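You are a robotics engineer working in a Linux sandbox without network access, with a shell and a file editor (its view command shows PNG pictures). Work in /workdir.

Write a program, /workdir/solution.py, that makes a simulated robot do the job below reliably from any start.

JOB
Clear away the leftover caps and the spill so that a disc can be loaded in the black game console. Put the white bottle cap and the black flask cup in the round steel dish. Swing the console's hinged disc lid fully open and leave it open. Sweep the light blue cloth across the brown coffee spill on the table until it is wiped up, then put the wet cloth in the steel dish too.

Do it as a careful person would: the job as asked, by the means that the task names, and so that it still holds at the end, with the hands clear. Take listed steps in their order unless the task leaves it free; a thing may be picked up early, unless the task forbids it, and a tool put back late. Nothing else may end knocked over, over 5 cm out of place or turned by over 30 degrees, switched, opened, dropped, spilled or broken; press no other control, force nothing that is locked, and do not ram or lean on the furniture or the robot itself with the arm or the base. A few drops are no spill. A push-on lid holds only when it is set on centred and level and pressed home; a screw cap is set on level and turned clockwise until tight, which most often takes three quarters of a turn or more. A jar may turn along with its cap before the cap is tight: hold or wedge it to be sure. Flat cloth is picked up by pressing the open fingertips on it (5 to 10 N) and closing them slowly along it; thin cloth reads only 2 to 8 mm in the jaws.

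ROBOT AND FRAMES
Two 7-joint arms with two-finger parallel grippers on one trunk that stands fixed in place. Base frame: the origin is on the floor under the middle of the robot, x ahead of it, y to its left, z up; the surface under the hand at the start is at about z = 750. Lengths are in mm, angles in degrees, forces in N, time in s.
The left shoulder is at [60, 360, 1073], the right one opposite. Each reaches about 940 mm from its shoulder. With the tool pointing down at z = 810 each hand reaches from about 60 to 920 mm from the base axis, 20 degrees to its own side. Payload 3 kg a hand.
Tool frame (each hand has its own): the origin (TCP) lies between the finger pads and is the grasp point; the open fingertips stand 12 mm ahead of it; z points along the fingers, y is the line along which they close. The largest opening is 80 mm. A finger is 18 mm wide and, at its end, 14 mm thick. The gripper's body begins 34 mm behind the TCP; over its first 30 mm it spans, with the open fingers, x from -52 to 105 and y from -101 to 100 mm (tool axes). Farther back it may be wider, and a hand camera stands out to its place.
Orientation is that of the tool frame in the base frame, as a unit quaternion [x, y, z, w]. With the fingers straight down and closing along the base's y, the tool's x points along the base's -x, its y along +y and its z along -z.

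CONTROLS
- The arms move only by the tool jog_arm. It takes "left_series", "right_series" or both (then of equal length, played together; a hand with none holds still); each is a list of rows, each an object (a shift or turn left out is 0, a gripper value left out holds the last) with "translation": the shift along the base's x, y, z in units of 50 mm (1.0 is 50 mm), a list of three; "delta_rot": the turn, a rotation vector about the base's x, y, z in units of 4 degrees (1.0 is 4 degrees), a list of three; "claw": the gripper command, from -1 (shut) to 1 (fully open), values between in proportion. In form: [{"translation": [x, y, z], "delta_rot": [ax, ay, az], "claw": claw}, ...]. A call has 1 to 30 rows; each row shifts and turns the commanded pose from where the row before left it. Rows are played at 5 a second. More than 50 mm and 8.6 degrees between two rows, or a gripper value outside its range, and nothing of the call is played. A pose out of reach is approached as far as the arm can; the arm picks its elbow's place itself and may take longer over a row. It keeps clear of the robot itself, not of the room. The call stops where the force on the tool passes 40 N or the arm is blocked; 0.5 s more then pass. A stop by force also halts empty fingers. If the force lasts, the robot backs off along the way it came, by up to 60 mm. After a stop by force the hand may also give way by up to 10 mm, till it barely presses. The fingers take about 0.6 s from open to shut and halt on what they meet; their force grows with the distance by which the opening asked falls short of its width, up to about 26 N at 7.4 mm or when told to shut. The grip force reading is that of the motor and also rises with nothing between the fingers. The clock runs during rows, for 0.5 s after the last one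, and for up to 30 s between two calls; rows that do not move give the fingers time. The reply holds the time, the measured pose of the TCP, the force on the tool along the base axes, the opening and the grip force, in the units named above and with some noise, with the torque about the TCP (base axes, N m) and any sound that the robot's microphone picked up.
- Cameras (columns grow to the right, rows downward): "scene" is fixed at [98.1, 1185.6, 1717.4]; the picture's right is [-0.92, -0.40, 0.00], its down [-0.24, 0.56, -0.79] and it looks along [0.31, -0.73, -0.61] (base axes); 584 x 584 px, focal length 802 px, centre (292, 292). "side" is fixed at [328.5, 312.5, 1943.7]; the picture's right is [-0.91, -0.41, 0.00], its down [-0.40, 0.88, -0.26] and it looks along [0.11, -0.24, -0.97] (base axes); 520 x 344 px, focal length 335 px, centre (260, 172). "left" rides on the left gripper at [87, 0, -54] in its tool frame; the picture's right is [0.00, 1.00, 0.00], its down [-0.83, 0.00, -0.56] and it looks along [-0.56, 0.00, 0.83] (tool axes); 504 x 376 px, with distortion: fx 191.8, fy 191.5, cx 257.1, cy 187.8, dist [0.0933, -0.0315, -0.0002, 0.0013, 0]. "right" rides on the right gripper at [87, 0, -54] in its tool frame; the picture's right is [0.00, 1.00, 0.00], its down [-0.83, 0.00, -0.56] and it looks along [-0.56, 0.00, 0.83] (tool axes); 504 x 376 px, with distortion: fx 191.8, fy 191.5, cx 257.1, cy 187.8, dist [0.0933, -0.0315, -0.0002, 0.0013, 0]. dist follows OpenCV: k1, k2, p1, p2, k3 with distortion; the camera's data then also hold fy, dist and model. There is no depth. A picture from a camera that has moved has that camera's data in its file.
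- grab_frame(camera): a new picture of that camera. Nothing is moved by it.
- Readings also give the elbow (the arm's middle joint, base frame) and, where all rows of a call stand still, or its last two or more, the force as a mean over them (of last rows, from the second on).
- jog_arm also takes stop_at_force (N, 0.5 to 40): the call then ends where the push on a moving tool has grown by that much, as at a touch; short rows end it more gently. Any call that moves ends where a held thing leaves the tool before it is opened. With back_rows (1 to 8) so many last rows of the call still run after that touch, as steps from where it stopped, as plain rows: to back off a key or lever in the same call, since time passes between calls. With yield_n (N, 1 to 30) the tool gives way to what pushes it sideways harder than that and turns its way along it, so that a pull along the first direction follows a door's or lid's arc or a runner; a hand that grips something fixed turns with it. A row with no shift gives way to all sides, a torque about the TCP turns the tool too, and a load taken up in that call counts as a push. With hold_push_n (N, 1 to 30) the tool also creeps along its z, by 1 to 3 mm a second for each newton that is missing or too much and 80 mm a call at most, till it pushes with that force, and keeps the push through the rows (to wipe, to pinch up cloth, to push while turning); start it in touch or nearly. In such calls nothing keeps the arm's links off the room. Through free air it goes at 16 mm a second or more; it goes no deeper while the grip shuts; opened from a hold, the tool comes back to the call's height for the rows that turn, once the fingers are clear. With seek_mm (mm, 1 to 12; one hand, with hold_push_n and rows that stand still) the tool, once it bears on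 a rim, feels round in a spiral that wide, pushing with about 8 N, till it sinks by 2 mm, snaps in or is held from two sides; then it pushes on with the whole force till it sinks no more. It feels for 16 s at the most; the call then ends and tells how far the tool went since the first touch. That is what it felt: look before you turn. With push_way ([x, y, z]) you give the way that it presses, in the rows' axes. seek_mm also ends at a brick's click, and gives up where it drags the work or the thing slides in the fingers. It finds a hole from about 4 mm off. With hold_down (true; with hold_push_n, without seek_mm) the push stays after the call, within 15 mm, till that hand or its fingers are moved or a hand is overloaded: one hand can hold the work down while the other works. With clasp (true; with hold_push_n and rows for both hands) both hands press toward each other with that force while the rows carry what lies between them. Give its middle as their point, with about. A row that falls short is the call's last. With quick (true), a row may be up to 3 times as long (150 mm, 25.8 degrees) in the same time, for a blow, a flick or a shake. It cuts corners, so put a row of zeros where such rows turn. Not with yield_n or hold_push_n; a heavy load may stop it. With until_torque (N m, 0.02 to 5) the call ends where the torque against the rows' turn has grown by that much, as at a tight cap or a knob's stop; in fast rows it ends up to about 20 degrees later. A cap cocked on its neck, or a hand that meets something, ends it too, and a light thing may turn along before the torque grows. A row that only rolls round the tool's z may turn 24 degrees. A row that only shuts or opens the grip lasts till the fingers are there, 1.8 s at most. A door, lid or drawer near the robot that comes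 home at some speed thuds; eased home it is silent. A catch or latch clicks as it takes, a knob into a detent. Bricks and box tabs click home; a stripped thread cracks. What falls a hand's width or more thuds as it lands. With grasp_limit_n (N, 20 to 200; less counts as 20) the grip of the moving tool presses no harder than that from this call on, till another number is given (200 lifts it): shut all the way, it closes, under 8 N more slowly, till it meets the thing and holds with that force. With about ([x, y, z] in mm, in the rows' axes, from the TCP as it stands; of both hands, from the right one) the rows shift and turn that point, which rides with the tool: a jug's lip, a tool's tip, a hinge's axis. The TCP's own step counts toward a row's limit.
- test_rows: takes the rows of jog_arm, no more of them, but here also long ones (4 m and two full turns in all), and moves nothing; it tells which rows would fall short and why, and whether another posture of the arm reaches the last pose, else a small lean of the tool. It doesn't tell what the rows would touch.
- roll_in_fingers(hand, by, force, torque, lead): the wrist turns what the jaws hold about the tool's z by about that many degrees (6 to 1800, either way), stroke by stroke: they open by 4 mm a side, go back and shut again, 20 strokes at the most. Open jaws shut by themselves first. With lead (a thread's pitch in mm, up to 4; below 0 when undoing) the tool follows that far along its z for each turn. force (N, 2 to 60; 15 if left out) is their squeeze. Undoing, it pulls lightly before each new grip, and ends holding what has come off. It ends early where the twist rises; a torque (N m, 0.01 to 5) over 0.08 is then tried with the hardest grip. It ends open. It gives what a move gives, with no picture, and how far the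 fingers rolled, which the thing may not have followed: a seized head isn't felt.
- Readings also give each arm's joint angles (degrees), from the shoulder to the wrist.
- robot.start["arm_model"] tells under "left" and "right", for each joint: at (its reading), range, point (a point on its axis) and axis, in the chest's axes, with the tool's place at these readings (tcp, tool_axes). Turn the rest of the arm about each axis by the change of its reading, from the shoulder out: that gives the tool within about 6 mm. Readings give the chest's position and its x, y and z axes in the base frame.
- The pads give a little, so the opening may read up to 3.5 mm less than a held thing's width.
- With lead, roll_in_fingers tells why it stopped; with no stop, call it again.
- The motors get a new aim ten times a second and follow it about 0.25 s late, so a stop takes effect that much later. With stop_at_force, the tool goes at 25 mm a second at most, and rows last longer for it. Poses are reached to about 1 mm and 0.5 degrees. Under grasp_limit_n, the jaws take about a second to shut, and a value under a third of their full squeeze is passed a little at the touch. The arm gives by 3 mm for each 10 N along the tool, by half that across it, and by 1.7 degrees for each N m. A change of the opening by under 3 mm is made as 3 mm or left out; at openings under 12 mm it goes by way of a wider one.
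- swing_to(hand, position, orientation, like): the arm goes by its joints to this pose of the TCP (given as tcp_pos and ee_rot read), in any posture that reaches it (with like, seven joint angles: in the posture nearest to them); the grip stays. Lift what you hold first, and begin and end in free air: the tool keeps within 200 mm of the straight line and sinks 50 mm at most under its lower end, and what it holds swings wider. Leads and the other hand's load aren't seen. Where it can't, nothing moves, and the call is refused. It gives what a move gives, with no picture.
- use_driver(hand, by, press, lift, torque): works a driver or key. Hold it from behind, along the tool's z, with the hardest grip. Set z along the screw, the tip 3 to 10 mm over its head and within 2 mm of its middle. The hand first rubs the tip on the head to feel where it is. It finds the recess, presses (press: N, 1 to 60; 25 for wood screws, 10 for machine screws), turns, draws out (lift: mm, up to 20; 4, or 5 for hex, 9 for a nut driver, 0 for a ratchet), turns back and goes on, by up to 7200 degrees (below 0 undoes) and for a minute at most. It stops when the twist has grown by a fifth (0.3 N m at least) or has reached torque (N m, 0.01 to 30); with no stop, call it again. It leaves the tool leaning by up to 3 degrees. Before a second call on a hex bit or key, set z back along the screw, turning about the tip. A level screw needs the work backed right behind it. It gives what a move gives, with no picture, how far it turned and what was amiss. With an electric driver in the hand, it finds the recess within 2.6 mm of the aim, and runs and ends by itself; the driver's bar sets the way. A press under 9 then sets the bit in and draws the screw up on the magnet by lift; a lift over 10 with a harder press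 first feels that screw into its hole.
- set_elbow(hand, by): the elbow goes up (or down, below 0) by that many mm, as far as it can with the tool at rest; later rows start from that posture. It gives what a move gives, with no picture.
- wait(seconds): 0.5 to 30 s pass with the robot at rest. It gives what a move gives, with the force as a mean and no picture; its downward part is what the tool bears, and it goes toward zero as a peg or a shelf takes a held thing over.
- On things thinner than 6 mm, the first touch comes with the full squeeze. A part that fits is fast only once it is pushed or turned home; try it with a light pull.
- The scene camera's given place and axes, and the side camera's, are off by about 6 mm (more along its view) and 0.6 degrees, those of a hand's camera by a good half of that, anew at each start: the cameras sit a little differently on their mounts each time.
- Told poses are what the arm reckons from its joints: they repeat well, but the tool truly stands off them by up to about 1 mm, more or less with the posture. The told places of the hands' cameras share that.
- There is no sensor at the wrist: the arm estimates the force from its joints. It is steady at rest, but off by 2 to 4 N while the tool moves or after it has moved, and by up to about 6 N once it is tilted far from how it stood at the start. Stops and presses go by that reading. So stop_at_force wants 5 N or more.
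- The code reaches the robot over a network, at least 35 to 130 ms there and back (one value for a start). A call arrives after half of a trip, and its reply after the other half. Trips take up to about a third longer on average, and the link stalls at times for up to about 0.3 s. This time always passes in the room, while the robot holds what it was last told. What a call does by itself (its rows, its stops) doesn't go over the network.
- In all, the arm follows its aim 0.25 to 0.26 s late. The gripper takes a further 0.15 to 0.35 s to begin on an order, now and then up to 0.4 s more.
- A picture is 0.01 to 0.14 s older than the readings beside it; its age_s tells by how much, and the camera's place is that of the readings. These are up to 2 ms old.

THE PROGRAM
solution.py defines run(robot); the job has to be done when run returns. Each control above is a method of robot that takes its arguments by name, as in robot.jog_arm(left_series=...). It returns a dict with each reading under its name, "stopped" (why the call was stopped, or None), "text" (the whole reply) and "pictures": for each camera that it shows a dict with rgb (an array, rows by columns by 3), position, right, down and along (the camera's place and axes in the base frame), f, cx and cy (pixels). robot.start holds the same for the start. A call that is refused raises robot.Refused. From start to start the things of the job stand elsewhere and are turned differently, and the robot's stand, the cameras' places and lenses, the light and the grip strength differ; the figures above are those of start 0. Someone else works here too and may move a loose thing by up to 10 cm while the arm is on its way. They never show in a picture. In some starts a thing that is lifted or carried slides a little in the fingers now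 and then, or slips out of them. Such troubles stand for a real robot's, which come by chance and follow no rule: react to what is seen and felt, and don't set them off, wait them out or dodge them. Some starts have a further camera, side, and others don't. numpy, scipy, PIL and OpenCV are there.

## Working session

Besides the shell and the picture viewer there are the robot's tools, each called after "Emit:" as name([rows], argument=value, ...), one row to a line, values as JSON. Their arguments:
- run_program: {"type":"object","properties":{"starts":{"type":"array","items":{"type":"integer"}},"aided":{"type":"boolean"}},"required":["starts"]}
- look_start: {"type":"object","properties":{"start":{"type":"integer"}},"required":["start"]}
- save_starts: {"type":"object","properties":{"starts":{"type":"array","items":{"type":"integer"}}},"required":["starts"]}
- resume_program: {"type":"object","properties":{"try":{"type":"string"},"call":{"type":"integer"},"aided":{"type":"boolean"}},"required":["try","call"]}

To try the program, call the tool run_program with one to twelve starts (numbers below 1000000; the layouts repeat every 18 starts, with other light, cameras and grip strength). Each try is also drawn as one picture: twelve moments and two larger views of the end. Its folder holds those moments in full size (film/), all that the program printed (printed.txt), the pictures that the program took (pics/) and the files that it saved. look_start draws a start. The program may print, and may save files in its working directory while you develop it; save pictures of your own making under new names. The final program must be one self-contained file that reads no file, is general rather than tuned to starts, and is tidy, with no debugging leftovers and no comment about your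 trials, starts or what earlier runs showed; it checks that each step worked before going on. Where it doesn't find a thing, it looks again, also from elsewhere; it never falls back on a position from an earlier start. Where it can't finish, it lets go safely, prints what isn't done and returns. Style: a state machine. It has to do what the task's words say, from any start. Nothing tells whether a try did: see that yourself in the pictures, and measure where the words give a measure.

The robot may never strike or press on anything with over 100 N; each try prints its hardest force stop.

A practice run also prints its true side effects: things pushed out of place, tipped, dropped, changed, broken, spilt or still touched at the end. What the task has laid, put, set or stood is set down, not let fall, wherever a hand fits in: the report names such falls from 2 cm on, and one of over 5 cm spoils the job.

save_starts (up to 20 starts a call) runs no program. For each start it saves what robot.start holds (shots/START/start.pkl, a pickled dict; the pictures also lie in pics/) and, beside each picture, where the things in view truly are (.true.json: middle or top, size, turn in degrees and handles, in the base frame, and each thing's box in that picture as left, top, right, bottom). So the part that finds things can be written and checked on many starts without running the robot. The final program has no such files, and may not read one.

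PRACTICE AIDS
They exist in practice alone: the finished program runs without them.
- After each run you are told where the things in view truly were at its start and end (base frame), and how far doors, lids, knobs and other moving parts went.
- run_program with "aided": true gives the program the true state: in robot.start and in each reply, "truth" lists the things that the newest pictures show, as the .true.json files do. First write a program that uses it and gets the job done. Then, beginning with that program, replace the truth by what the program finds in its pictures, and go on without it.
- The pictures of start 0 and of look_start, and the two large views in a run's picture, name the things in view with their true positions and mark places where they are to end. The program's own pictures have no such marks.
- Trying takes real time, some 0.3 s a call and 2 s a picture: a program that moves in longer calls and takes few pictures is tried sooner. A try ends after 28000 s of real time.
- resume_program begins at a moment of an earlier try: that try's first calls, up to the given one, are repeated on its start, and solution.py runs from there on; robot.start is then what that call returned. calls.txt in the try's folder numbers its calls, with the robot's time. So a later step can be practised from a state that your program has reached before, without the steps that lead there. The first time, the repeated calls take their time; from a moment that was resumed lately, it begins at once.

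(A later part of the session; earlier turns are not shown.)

Emit:
resume_program(try="058_start128", call=52)

```text
start 128: the program crashed; ended at 82 s after 5 calls; force stops 0; side effects: none; picture: runs/059_start128/film.png
truly, at the start (base frame, mm): bottle cap middle [750.0, 220.0, 819.0], turned -90.0 degrees; steel parts dish middle [310.0, 0.0, 771.0], turned -21.0 degrees; flask cup middle [820.0, 270.0, 844.0], turned -90.0 degrees; disc lid middle [796.0, 253.0, 809.0], turned to -0.0 degrees (shut 0.0, open 100.0); microfibre cloth middle [350.0, 478.0, 753.0], its own corners [[254.0, 561.0, 754.0], [266.0, 383.0, 753.0], [445.0, 395.0, 755.0], [434.0, 574.0, 753.0]], 100% lying open; console power plug middle [657.0, 102.0, 779.0], turned -90.0 degrees; alcohol bottle middle [495.0, -180.0, 846.0], turned -122.0 degrees; hook pick middle [545.0, -5.0, 758.0], turned 1.0 degrees; console power button middle [722.0, 116.0, 807.0], slid to -0.0 (shut 0.0, open 2.0); cotton bud middle [520.0, 42.0, 752.0], turned 17.0 degrees; torch button middle [495.0, 170.0, 770.0], slid to -0.0 (shut 0.0, open 2.0); wooden toothpick middle [515.0, -52.0, 751.0], turned 13.0 degrees; small glass dish middle [575.0, -95.0, 767.0], turned -90.0 degrees; console power cord middle [692.0, 46.0, 763.0]; pocket torch middle [495.0, 185.0, 760.0], turned -90.0 degrees; power strip switch middle [772.0, -25.0, 783.0], turned to 12.0 degrees (shut -12.0, open 12.0)
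truly, at the end (base frame, mm): bottle cap middle [352.0, 4.0, 773.0], turned -94.0 degrees; steel parts dish middle [310.0, 0.0, 771.0], turned -21.0 degrees; flask cup middle [527.0, 212.0, 792.0], turned -108.0 degrees; disc lid middle [796.0, 253.0, 809.0], turned to -0.0 degrees (shut 0.0, open 100.0); microfibre cloth middle [350.0, 478.0, 753.0], its own corners [[254.0, 561.0, 754.0], [266.0, 383.0, 753.0], [445.0, 395.0, 755.0], [434.0, 574.0, 753.0]], 100% lying open; pocket torch middle [489.0, 184.0, 760.0], turned -87.0 degrees; torch button middle [490.0, 170.0, 770.0], slid to -0.0 (shut 0.0, open 2.0); console video plug middle [565.0, 297.0, 755.0], turned -140.0 degrees; cotton bud middle [520.0, 42.0, 752.0], turned 17.0 degrees; console power plug middle [657.0, 102.0, 779.0], turned -90.0 degrees; hook pick middle [545.0, -5.0, 758.0], turned 1.0 degrees; console power button middle [722.0, 116.0, 807.0], slid to -0.0 (shut 0.0, open 2.0); console power cord middle [692.0, 46.0, 763.0]; video lead middle [662.0, 452.0, 754.0]; game console middle [780.0, 200.0, 778.0], turned -90.0 degrees; small glass dish middle [575.0, -95.0, 767.0], turned -90.0 degrees
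truly, parts that move: disc lid turns from 0 (shut) to 100 (open) degrees: -0 at the start, -0 to -0 on the way, -0 at the end; console power button slides from 0 (shut) to 2 (open) mm: -0 at the start, -0 to -0 on the way, -0 at the end; torch button slides from 0 (shut) to 2 (open) mm: -0 at the start, -0 to -0 on the way, -0 at the end; power strip switch turns from -12 (shut) to 12 (open) degrees: 12 at the start, 12 to 12 on the way, 12 at the end; right thumb stick turns from 0 (shut) to 20 (open) degrees: 0 at the start, 0 to 0 on the way, 0 at the end; right stick dome turns from 0 (shut) to 20 (open) degrees: -0 at the start, -0 to -0 on the way, -0 at the end; number four button slides from 0 (shut) to 2 (open) mm: -0 at the start, -0 to -0 on the way, -0 at the end; monitor power button slides from 0 (shut) to 2 (open) mm: -0 at the start, -0 to -0 on the way, -0 at the end
| left_gripper_force: 0.2 | left_joint angles: [-152.2, -19.5, 163.0, 150.7, -41.8, -6.3, 45.9] | left_elbow: [229.9, 298.1, 1345.0] | left hand out of reach, approached as far as the arm can: row 1 (row 1: joint 3 at its end (1 is at the shoulder); short by 14.0 mm and 0.0 degrees) | right_tcp_pos: [329.5, -558.8, 1040.3] | right_ee_rot: [0.301, 0.954, 0
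12 clock: 82.1 | left_tcp_pos: [488.5, 224.3, 804.9] | left_ee_rot: [0.076, 0.988, -0.007, 0.133] | left_force: [-0.4, 0.8, -2.6] | left_moment: [0.1, -0.31, 0.09] | left_finger_gap: 80.0 | left_gripper_force: 0.0 | left_joint angles: [-151.9, -18.1, 164.1, 152.3, -32.5, -6.0, 37.7] | left_elbow: [224.1, 298.0, 1349.0] | left hand out of reach, approached as far as the arm can: row 1 (row 1: joint 3 at its end (1 is at the shoulder); short by 28.0 mm and 0.0 degrees) | right_tcp_pos: [329.5, -558.8, 1040.3] | right_ee_rot: [0.301, 0.954, 0
Traceback (most recent call last):
  File "solution.py", line 1028, in run
    arm.move(grasp, step=10, stop_at_force=12)
    ~~~~~~~~^^^^^^^^^^^^^^^^^^^^^^^^^^^^^^^^^^
  File "solution.py", line 377, in move
    return self.follow([(pos, self.rot if rot is None else rot)], **options)
           ~~~~~~~~~~~^^^^^^^^^^^^^^^^^^^^^^^^^^^^^^^^^^^^^^^^^^^^^^^^^^^^^^
  File "solution.py", line 373, in follow
    raise Trouble(f'the {self.side} hand did not get to {np.round(path[-1][0]).tolist()}')
<run_path>.Trouble: the left hand did not get to [538.0, 215.0, 796.0]

During handling of the above exception, another exception occurred:

Traceback (most recent call last):
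  File "solution.py", line 1030, in run
    print(t); job.let_go(); job.sight('cup')
                            ~~~~~~~~~^^^^^^^
  File "solution.py", line 600, in sight
    self.arm.travel(*self.station(name))
    ~~~~~~~~~~~~~~~^^^^^^^^^^^^^^^^^^^^^
  File "solution.py", line 388, in travel
    self.follow(path + [(at(pos, height), rot), (pos, rot)], opening=None if self.holding else opening)
    ~~~~~~~~~~~^^^^^^^^^^^^^^^^^^^^^^^^^^^^^^^^^^^^^^^^^^^^^^^^^^^^^^^^^^^^^^^^^^^^^^^^^^^^^^^^^^^^^^^^
  File "solution.py", line 373, in follow
    raise Trouble(f'the {self.side} hand did not get to {np.round(path[-1][0]).tolist()}')
<run_path>.Trouble: the left hand did not get to [581.0, 202.0, 955.0]
```

```bash
cd /workdir; wc -l dev/p_*.py; cat dev/p_head.py; cat dev/p_arm.py
```

```text
  118 dev/p_arm.py
   30 dev/p_dbg.py
   40 dev/p_exp.py
   58 dev/p_head.py
  541 dev/p_job.py
  261 dev/p_see.py
 1048 total
"""Clear the caps off the game console, open its disc lid, wipe up the spill, put the cloth away.

The left hand does the work and finds everything with its own camera; the right hand is parked.
Lengths are in mm and angles in degrees, in the robot's base frame.
"""
import contextlib
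import itertools
import math
from collections import Counter, namedtuple

import cv2
import numpy as np
from scipy import ndimage
from scipy.optimize import minimize
from scipy.spatial.transform import Rotation

UP = np.array([0.0, 0.0, 1.0])
SHOULDER = np.array([60.0, 360.0, 0.0])
TABLE = 750.0
CRUISE = TABLE + 215    # at this height the fingers pass over everything on the table

# Shapes of the things.
CAP_RADIUS, CAP_HEIGHT = 15.0, 18.0
CUP_RADIUS, CUP_TOP_RADIUS, CUP_HEIGHT = 37.0, 33.0, 66.0
DISH_RADIUS, DISH_RIM = 75.0, TABLE + 42
DISH_FLOOR_RADIUS, DISH_FLOOR = 58.0, TABLE + 14
CLOTH_SIDE, CLOTH_TOP = 180.0, TABLE + 4
CONSOLE_TOP, LID_TOP, TAB_TOP, HINGE_HEIGHT = TABLE + 56, TABLE + 61, TABLE + 66, TABLE + 60
TAB_TO_HINGE = 162.0
CONSOLE_TIERS = [((-45, 173), (-183, 81), CONSOLE_TOP),    # spans from the tab's middle, backward and leftward
                 ((5, 162), (-78, 78), LID_TOP),
                 ((-9, 9), (-25, 25), TAB_TOP)]

# Colours: hue from, hue to, least saturation.
TEAL, YELLOW, BLUE, BROWN = (160, 193, 0.18), (40, 75, 0.10), (192, 222, 0.16), (10, 38, 0.45)


def unit(heading):
    return np.array([math.cos(math.radians(heading)), math.sin(math.radians(heading)), 0.0])


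def bearing(vector):
    return math.degrees(math.atan2(vector[1], vector[0]))


def at(point, z):
    return np.array([point[0], point[1], z], float)


def apart(a, b):
    return math.hypot(a[0] - b[0], a[1] - b[1])


def aim(tilt=0.0, heading=0.0):
    """Tool orientation: fingers down, leaning by tilt toward heading, closing across it."""
    return Rotation.from_euler('yz', [180 - tilt, heading], degrees=True)


# ---------------------------------------------------------------------------------------------
# Moving


class Trouble(Exception):
    """A step did not go as planned."""


class Arm:
    """One arm, moved along paths of (position, orientation) poses."""

    def __init__(self, robot, side):
        self.robot, self.side = robot, side
        self.note(robot.start)
        self.opening = self.gap

    def note(self, reply):
        self.pos = np.array(reply[self.side + '_tcp_pos'], float)
        self.rot = Rotation.from_quat(reply[self.side + '_ee_rot'])
        self.gap = reply[self.side + '_finger_gap']

    @property
    def holding(self):
        return self.opening == 0 and self.gap > 1.5

    def rows(self, path, step, turn=8.0):
        rows, pos, rot = [], self.pos, self.rot
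        for next_pos, next_rot in path:
            shift, spin = next_pos - pos, (next_rot * rot.inv()).as_rotvec(degrees=True)
            count = max(1, math.ceil(np.linalg.norm(shift) / step), math.ceil(np.linalg.norm(spin) / turn))
            rows += [{'translation': (shift / count / 50).tolist(), 'delta_rot': (spin / count / 4).tolist()}] * count
            pos, rot = next_pos, next_rot
        return rows

    def play(self, rows, **options):
        """Play rows; tell whether an awaited touch ended them."""
        for first in range(0, len(rows), 30):
            reply = self.robot.jog_arm(**{self.side + '_series': rows[first:first + 30]}, **options)
            self.note(reply)
            if reply['stopped']:
                if 'stop_at_force' in options and 'force' in reply['stopped']:
                    return True
                raise Trouble(reply['stopped'])
        return False

    def follow(self, path, step=40.0, opening=None, **options):
        """Follow a path to its end or to an awaited touch; tell whether there was a touch."""
        rows = self.rows(path, step)
        if opening is not None:
            self.opening = opening
            rows[0] = dict(rows[0], claw=opening / 40 - 1)
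        touched = self.play(rows, **options)
        if not touched and np.linalg.norm(self.pos - path[-1][0]) > 15:
            raise Trouble(f'the {self.side} hand did not get to {np.round(path[-1][0]).tolist()}')
        return touched

    def move(self, pos, rot=None, **options):
        return self.follow([(pos, self.rot if rot is None else rot)], **options)

    def rise(self, height, step=25.0):
        self.move(self.pos + height * UP, step=step)

    def travel(self, pos, rot, opening=80):
        """Take the hand over everything that stands on the table; empty jaws open on the way."""
        height = max(CRUISE, pos[2])
        path = [(at(self.pos, CRUISE), self.rot)] if self.pos[2] < CRUISE - 10 else []
        if apart(self.pos, pos) < 60 and self.pos[2] > LID_TOP + CUP_HEIGHT + 20:
            height, path = pos[2], []
        self.follow(path + [(at(pos, height), rot), (pos, rot)], opening=None if self.holding else opening)

    def reaches(self, path):
        reply = self.robot.test_rows(**{self.side + '_series': self.rows(path, 400, 90)})
        return 'fall short' not in reply['text']

    def grip(self, opening):
        self.opening = opening
        self.play([{'claw': opening / 40 - 1}])

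    def touch_down(self, lowest, expected):
        """Sink gently until the hand bears on something; an early touch has to be felt twice."""
        for _ in range(4):
            before = self.pos[2]
            if not self.move(at(self.pos, lowest), step=3, stop_at_force=5.5):
                return False
            if self.pos[2] < expected + 3 or before - self.pos[2] < 2:
                break
        return True

    def pinch(self):
        """Press the open fingertips on cloth and close them slowly along it."""
        claws = np.linspace(self.opening / 40 - 1, -1, int(self.opening / 5) + 1)[1:]
        self.opening = 0
        self.play([{}] * 4 + [{'claw': claw} for claw in claws.tolist()] + [{}] * 3, hold_push_n=7)


def hand_outline(pos, rot, opening):
    """Points on the fingers and on the underside of the gripper and its camera."""
    jaw = opening / 2
    fingers = [(x, side * y, z) for x in (-9, 9) for side in (-1, 1)
               for y, z in ((jaw, 12), (jaw + 14, 12), (jaw, -12), (jaw + 24, -12))]
    body = itertools.product((-20, 0, 20), np.linspace(-101, 101, 15), [-34])
    boxes = itertools.product((-57, -45, -33, 72, 90, 108), np.linspace(-40, 40, 5), [-46])
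    return pos + rot.apply(fingers + list(body) + list(boxes))


def room_beside_cup(cup, hand):
    x, y, z = (hand - cup).T
    return np.maximum(np.hypot(x, y) - CUP_RADIUS, z - CUP_HEIGHT).min()


def room_beside_dish(dish, hand, inside):
    """How far the hand stays off the dish's flared wall, from inside or from outside."""
    x, y, z = (hand - at(dish, 0)).T
    wall = np.interp(z, (DISH_FLOOR, DISH_RIM), (DISH_FLOOR_RADIUS + 4, DISH_RADIUS - 2))
    room = wall - np.hypot(x, y) if inside else np.hypot(x, y) - DISH_RADIUS - 2
    return np.maximum(room, z - DISH_RIM).min()
```

```bash
cd /workdir; cat dev/p_job.py | head -420
```

```text
# ---------------------------------------------------------------------------------------------
# The job

LOOKOUTS = [((430, 220, 1130), -25, 0), ((430, 0, 1070), -25, 0), ((620, 200, 1070), -10, 0),
            ((460, 480, 1100), -25, 0), ((440, -90, 1060), -15, -45)]
HANG = {'cap': 16, 'cup': 52, 'cloth': 190}    # how far a carried thing hangs below the hand
CUP_OFFSET = 26                                # the cup is set against one side of the dish
TRIES = 12


class Job:
    """A state machine: each state does one step, checks it and returns the state to go on with."""

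    def __init__(self, robot):
        self.robot, self.arm, self.camera = robot, Arm(robot, 'left'), Camera()
        self.view = self.console = self.cloth = None
        self.places = {}                # where each thing was last seen
        self.doubted = None             # a place that the last look before a grasp did not confirm
        self.blocked = []               # headings at which the hand met something in this step
        self.load = None                # what the hand carries
        self.grasp_tilt = 0.0
        self.lid = 0.0                  # the lid's angle
        self.free_side = 0.0            # heading from the cup in the dish to the room left beside it
        self.overhang = 0.0             # heading from the dish to where the cloth hangs over its rim
        self.tidyings = 0
        self.visits = Counter()
        self.todo = {'park the right hand and look round': self.prepare,
                     'put the bottle cap in the dish': self.take_cap,
                     'put the flask cup in the dish': self.check_cup,
                     'open the disc lid': self.check_lid,
                     'wipe up the spill': self.take_cloth,
                     'put the cloth in the dish': self.check_cloth}

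    def run(self):
        state = self.prepare
        while state and self.visits[state] < TRIES:
            self.visits[state] += 1
            try:
                state = state()
            except Exception as trouble:
                print(f'{state.__name__}: {trouble}')
                self.let_go()
                state = self.current_step()
        self.let_go()
        self.withdraw()
        print('Not done: ' + '; '.join(self.todo) if self.todo else 'All done.')

    def current_step(self):
        return next(iter(self.todo.values()), None)

    def next_step(self):
        del self.todo[next(iter(self.todo))]
        self.blocked = []
        return self.current_step()

    def let_go(self):
        """Set down whatever is held, and come up with open jaws."""
        arm = self.arm
        with contextlib.suppress(Trouble, self.robot.Refused):
            if self.load:
                self.places[self.load], self.load = self.floor(arm.pos, 0, 1)[0, 0], None
                arm.grip(0)
                if arm.holding:
                    arm.move(at(arm.pos, TABLE + 14), step=5, stop_at_force=7)
        with contextlib.suppress(Trouble, self.robot.Refused):
            arm.grip(min(80, arm.gap + 20))
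            if arm.pos[2] < CRUISE - 10:
                arm.move(at(arm.pos, CRUISE), step=20, stop_at_force=15)

    def release(self, opening):
        """Open the jaws on a thing that has been set down, and remember where it is."""
        self.places[self.load], self.load = self.floor(self.arm.pos, 0, 1)[0, 0], None
        self.arm.grip(opening)

    def withdraw(self):
        with contextlib.suppress(Trouble, self.robot.Refused):
            self.go_to_lookout(LOOKOUTS[0])

    # Looking

    def picture(self):
        return self.robot.grab_frame(camera='left')['pictures']['left']

    def look(self):
        self.view = View(self.picture(), self.camera, self.arm.gap)

    def go_to_lookout(self, lookout):
        self.arm.travel(np.array(lookout[0], float), aim(*lookout[1:]))

    def floor(self, near, reach, step):
        """A grid of the places where something could stand: table, console, shut lid or dish."""
        points = grid(near, TABLE, reach, step)
        if self.console:
            points[..., 2] = self.console.height(points)
        if 'dish' in self.places:
            inside = np.linalg.norm((points - self.places['dish'])[..., :2], axis=2) < DISH_FLOOR_RADIUS
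            points[inside, 2] = DISH_FLOOR
        return points

    def in_dish(self, place):
        return apart(place, self.places['dish']) < DISH_FLOOR_RADIUS

    def spot(self, name, near, reach):
        """Find a thing in the newest picture, within reach of a point; remember and return its place."""
        view, place, coarse = self.view, None, 3.0 if reach > 40 else 1.5
        if name == 'console':
            console = find_console(view, near, reach, max(0.6, reach / 220))
            if console:
                self.console, place = console, console.tab
        elif name == 'dish':
            rough, _ = find_dish(view, near, reach, coarse)
            moved, unmoved = find_dish(view, rough, 9, 1.5), find_dish(view, near, 9, 1.5)
            fine, score = moved if moved[1] > unmoved[1] + 0.06 or apart(rough, near) < 12 else unmoved
            place = fine if score > (0.5 if reach > 200 else 0.3 if self.load else 0.42) else None
        elif name == 'cap':
            rough, _ = find_cap(view, self.floor(near, reach, coarse))
            fine, score = find_cap(view, self.floor(rough, 6, 0.75))
            place = fine if score > (0.52 if self.in_dish(fine) else 0.62) else None
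        elif name == 'cup':
            rough, _ = find_cup(view, self.floor(near, reach, coarse + 1), coarse + 1)
            fine, score = find_cup(view, self.floor(rough, 7, 0.7), 2.0)
            place = fine if score > (0.61 if self.in_dish(fine) else 0.67) else None
        elif name == 'cloth':
            self.cloth = find_cloth(view, near, reach + 100, 2.5)
            place = self.cloth and self.cloth.centre
        elif name == 'spill':
            spill = find_spill(view, near, reach, 1.5, 30 if reach < 150 else 300)
            place = spill and spill.centre
        if place is not None:
            self.places[name] = place
        return place

    def station(self, name):
        """The pose from which a thing is well seen: from above, or aslant where it is far off."""
        place = self.places[name]
        if name == 'console':
            return self.console.point(26, 0, CRUISE - 10), aim(0, self.console.heading)
        if place[2] > DISH_RIM:
            return at(place - 80 * unit(0), CRUISE + 20), aim(-5)
        heading, far = bearing(place - SHOULDER), np.clip((apart(place, SHOULDER) - 640) / 120, 0, 1)
        if self.load == 'cloth':
            beside = place + (30 - 70 * far) * unit(heading) + 150 * unit(heading + 90)
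            return at(beside, DISH_RIM + 60 + HANG['cloth']), aim(-6 + 12 * far, heading)
        above = at(place + (45 - 80 * far) * unit(heading), CRUISE - 10)
        return above, aim(-24 * (1 - far), heading if name == 'dish' else 0)

    def search(self, name):
        last_seen = self.places.get(name, LOOKOUTS[1][0])
        for lookout in sorted(LOOKOUTS, key=lambda lookout: apart(lookout[0], last_seen)):
            self.go_to_lookout(lookout)
            self.look()
            if self.spot(name, self.arm.pos + 70 * unit(0), 360) is not None:
                return
        raise Trouble(f'the {name} is nowhere to be seen')

    def sight(self, name, slack=30):
        """Look at a thing from close by; follow it if it has been moved, search if it is gone."""
        place = self.places.get(name)
        for _ in range(4):
            if place is None:
                self.search(name)
            expected = self.places[name]
            self.arm.travel(*self.station(name))
            self.look()
            if name in ('cap', 'cup') and apart(expected, self.places['dish']) < 2 * DISH_RADIUS:
                self.spot('dish', self.places['dish'], 100)
            place = self.spot(name, expected, 140)
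            if place is not None and apart(place, expected) < slack:
                return place
        raise Trouble(f'the {name} is not where it seemed to be')

    def still_there(self, name, slack):
        expected = self.places[name]
        self.look()
        place = self.spot(name, expected, 20)
        return place is not None and apart(place, expected) < slack

    def ready_to_grasp(self, name):
        """A last look; a thing that does not show from so near is trusted when sighted twice in one place."""
        expected, doubted = self.places[name], self.doubted
        sure = self.still_there(name, 10)
        self.doubted = None if sure else expected
        if not sure:
            self.places[name] = expected
        return sure or (doubted is not None and apart(doubted, expected) < 5)

    # Getting ready

    def prepare(self):
        right = Arm(self.robot, 'right')
        right.follow([(at(right.pos, 1050), right.rot), (np.array([330.0, -560.0, 1040.0]), aim(0, -35))])
        for lookout in LOOKOUTS:
            self.go_to_lookout(lookout)
            picture = self.picture()
            if self.camera.calibrate(picture):
                break
        self.view = View(picture, self.camera, self.arm.gap)
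        for name in ('console', 'dish', 'cloth', 'spill'):
            self.spot(name, self.arm.pos + 70 * unit(0), 400)
        self.sight('dish')
        self.sight('console')
        self.places['cap'] = self.places['cup'] = self.console.point(TAB_TO_HINGE / 2, 0, LID_TOP)
        return self.next_step()

    # The cap and the cup

    def take_cap(self):
        arm = self.arm
        cap = self.sight('cap', slack=90)
        if self.cap_stowed():
            return self.next_step()
        self.spot('cup', cap, 160)
        cup, dish, opening = self.places['cup'], self.places['dish'], 44 if self.in_dish(cap) else 52
        grasp, straight = cap + 16 * UP, 0 if cap[2] > DISH_RIM else bearing(cap - SHOULDER) / 2

        def merit(choice):
            tilt, heading = choice
            hand = hand_outline(grasp, aim(tilt, heading), opening)
            room = min(6, room_beside_cup(cup, hand), room_beside_dish(dish, hand, self.in_dish(cap)))
            snags = np.any(hand[:, 2] < self.console.height(hand, 3)) + sum(abs(heading - h) < 35 for h in self.blocked)
            return room - 4 * snags - 0.05 * abs(tilt - 12) - 0.01 * abs(heading - straight)

        choices = sorted(itertools.product((0, 12, 20, 28), range(-75, 76, 15)), key=merit, reverse=True)
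        tilt, heading = next((c for c in choices[:12] if arm.reaches([(grasp, aim(*c))])), choices[0])
        rot = aim(tilt, heading)
        back = rot.apply(-UP)
        arm.travel(grasp + 75 * back, rot, opening=opening)
        if not self.ready_to_grasp('cap'):
            return self.take_cap
        grasp = self.places['cap'] + 16 * UP
        arm.move(grasp + 30 * back, step=20, stop_at_force=12)
        arm.move(grasp, step=5, stop_at_force=8)
        if np.linalg.norm(arm.pos - grasp) > 6:
            self.blocked.append(heading)
            raise Trouble('the fingers met something above the cap')
        arm.grip(0)
        if not 13 < arm.gap < 35:
            raise Trouble('the cap is not in the fingers')
        self.load, self.grasp_tilt = 'cap', tilt
        in_the_way = cup[0] < grasp[0] + 30
        arm.move(arm.pos + (90 if in_the_way else 35) * back, step=20)
        return self.put_cap

    def carry_to_dish(self, height):
        """Bring the held thing low and level over the dish, and see that the dish is still there."""
        arm, dish = self.arm, self.places['dish']
        heading = bearing(dish - SHOULDER)
        if apart(arm.pos, dish) > 200:
            level = max(arm.pos[2], DISH_RIM + 25 + HANG[self.load])
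            arm.follow([(at(arm.pos, level), arm.rot),
                        (at(dish + [50, 140, 0], level), aim(self.grasp_tilt, heading / 2))], step=30)
        arm.follow([(at(arm.pos, max(arm.pos[2], height)), arm.rot),
                    (at(dish + 40 * unit(heading), height), aim(0, heading))], step=30)
        if not self.still_there('dish', 15):
            self.sight('dish')
        if not arm.holding:
            raise Trouble('the fingers are empty')
        return self.places['dish']

    def set_in_dish(self, spot, rot, expected):
        """Lower the held thing until it stands on the dish's floor; tell whether it does."""
        arm = self.arm
        arm.follow([(at(spot, DISH_RIM + HANG[self.load] + 25), rot)], step=25)
        if not arm.move(at(spot, expected + 12), step=10, stop_at_force=9):
            arm.touch_down(expected - 7, expected)
        if arm.pos[2] > expected + 18:
            arm.rise(40)
            return False
        return True

    def put_cap(self):
        arm = self.arm
        dish = self.carry_to_dish(DISH_RIM + 70)
        heading = bearing(dish - SHOULDER) + 62
        if not self.set_in_dish(dish + 42 * unit(heading), aim(max(0, self.grasp_tilt - 12), heading), DISH_FLOOR + 19):
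            return self.put_cap
        self.release(arm.gap + 11)
        arm.rise(70)
        if self.spot('cap', self.sight('dish'), 70) is None or not self.cap_stowed():
            return self.take_cap
        return self.next_step()

    def cap_stowed(self):
        """Tell whether the cap lies in the dish and leaves room for the cup; choose the side that stays free."""
        cap, dish = self.places['cap'], self.places['dish']
        heading = bearing(dish - SHOULDER)

        def room(side):
            return min(apart(dish - CUP_OFFSET * unit(side), cap) - CUP_RADIUS - CAP_RADIUS, 5)

        self.free_side = max(heading + np.arange(-90, 91, 5), key=lambda side: room(side) - 0.01 * abs(side - heading))
        return self.in_dish(cap) and room(self.free_side) > 1

    def cup_place(self):
        return at(self.places['dish'] - CUP_OFFSET * unit(self.free_side), DISH_FLOOR)

    def check_cup(self):
        """The cup is to stand at its place in the dish; if it has fallen in on its side, it stays so."""
        if apart(self.places['cup'], self.places['dish']) > 2 * DISH_RADIUS:
            return self.take_cup
        dish = self.sight('dish')
        cup = self.spot('cup', dish, 40)
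        if cup is not None:
            return self.next_step() if apart(cup, self.cup_place()) < 18 else self.take_cup
        cup, heading = find_lying_cup(self.view, dish), bearing(dish - SHOULDER)
        if cup is None:
            return self.take_cup
        self.free_side = heading + np.clip(bearing(unit(bearing(dish - cup) - heading)), -75, 75)
        return self.next_step()

    def take_cup(self):
        """The open jaws come at the cup from the side, so that they slide round it."""
        arm = self.arm
        cup = self.sight('cup', slack=90)
        over_rim = DISH_RIM + 19 - cup[2] if apart(cup, self.places['dish']) < 190 else 0
        lift, straight = max(46, over_rim) * UP, -5 if cup[2] > DISH_RIM else bearing(cup - SHOULDER) / 2

        def way_in(tilt, heading):
            before = cup + lift - 60 * unit(heading)
            return [(before + 40 * UP, aim(min(30, tilt + 15), heading)), (before, aim(tilt, heading)),
                    (cup + lift, aim(tilt, heading))]

        choices = [(tilt, straight + turn) for turn in (0, -30, -60) for tilt in (15, 22, 30, 0)]
        tilt, heading = next((choice for choice in choices if arm.reaches(way_in(*choice))), choices[2])
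        ahead = unit(heading)
        arm.travel(*way_in(tilt, heading)[0])
        if not self.ready_to_grasp('cup'):
            return self.take_cup
        grasp = self.places['cup'] + lift
        arm.move(grasp - 58 * ahead, aim(tilt, heading), step=20)
        if arm.move(grasp, step=10, stop_at_force=12):
            raise Trouble('the fingers met something before the cup')
        arm.grip(0)
        if not 62 < arm.gap < 78:
            raise Trouble('the cup is not in the fingers')
        self.load, self.grasp_tilt = 'cup', tilt
        arm.move(arm.pos + 25 * UP - 10 * ahead, step=15)
        return self.put_cup

    def put_cup(self):
        arm = self.arm
        heading = bearing(self.carry_to_dish(DISH_RIM + 85) - SHOULDER)
        if not self.set_in_dish(self.cup_place(), aim(self.grasp_tilt, heading), DISH_FLOOR + 47):
            return self.put_cup
        self.release(80)
        arm.rise(60, step=15)
        return self.check_cup

    # The lid

    def check_lid(self):
        console = self.console
        self.arm.travel(console.point(20, 0, LID_TOP + 270), aim(10, console.heading))
        self.look()
        angle = lid_angle(self.view, console)
        if angle is None or angle < 6:
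            self.sight('console')
            self.lid = 0.0
            return self.lift_lid
        if angle > 92 and self.lid > 95:
            return self.next_step()
        self.lid = angle
        return self.lift_lid if angle < 55 else self.push_lid

    def lift_lid(self):
        """Pinch the tab by its ends and take it round the hinge, far enough to get under the lid."""
        arm, console = self.arm, self.console
        hold = np.array([-2.0, 0.0, 6.0])

        def pose(angle):
            rot = aim(max(0, angle - 25) / 2, console.heading)
            return console.on_lid(angle, TAB_TO_HINGE + 5, 4) - rot.apply(hold), rot

        pos, rot = pose(self.lid)
        arm.travel(pos + 40 * UP, rot, opening=72)
        if self.lid == 0:
            arm.move(pos + 8 * UP, step=15, stop_at_force=12)
            if not arm.touch_down(pos[2] - 8, pos[2] - 1) or arm.pos[2] > pos[2] + 3:
                raise Trouble('the fingertips did not land beside the tab')
            arm.rise(1.5)
            hold = arm.rot.inv().apply(console.on_lid(0, TAB_TO_HINGE + 5, 4) - arm.pos)
        else:
            arm.move(pos, step=5, stop_at_force=8)
        arm.grip(0)
        if not 44 < arm.gap < 56:
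            raise Trouble('the tab is not in the fingers')
        angles = [a for a in (1, 2, 3, 4, 6, *range(8, 66, 3)) if a > self.lid]
        with contextlib.suppress(Trouble):
            arm.follow([pose(angle) for angle in angles])
        lifted = arm.gap > 44 and np.linalg.norm(arm.pos - pose(angles[-1])[0]) < 12
        arm.grip(72)
        arm.move(arm.pos - 50 * unit(console.heading) + 20 * UP)
        self.lid = angles[-1]
        return self.push_lid if lifted else self.check_lid

    def push_lid(self):
        """Push the lid's underside with the shut fingertips until it rests on its stop."""
        arm, console = self.arm, self.console
        rot, tip = aim(50, console.heading), np.array([-9.0, 0.0, 12.0])

        def pose(angle, gap=0.0):
            return console.on_lid(angle, 138, -3 - gap) - rot.apply(tip), rot

        start = min(self.lid, 90)
        arm.follow([(pose(start, 50)[0] + 30 * UP, rot), pose(start, 12)], opening=0)
        arm.follow([pose(angle) for angle in np.arange(start, 93.1, 3)])
        for _ in range(3):
            touched = arm.follow([pose(a) for a in np.arange(max(self.lid, 93), 108, 0.7)], stop_at_force=6)
            reach = arm.pos + arm.rot.apply(tip) - console.on_lid(0, 0)
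            self.lid = math.degrees(math.atan2(reach[2], -reach @ unit(console.heading)))
            if not touched or self.lid > 98:
                break
        arm.move(arm.pos - 70 * unit(console.heading))
        return self.check_lid

    # The spill and the cloth

    def aim_past_cup(self, pos, headings, opening):
        """An orientation within the arm's reach that keeps the hand off the cup in the dish."""
        cup = self.cup_place()
```

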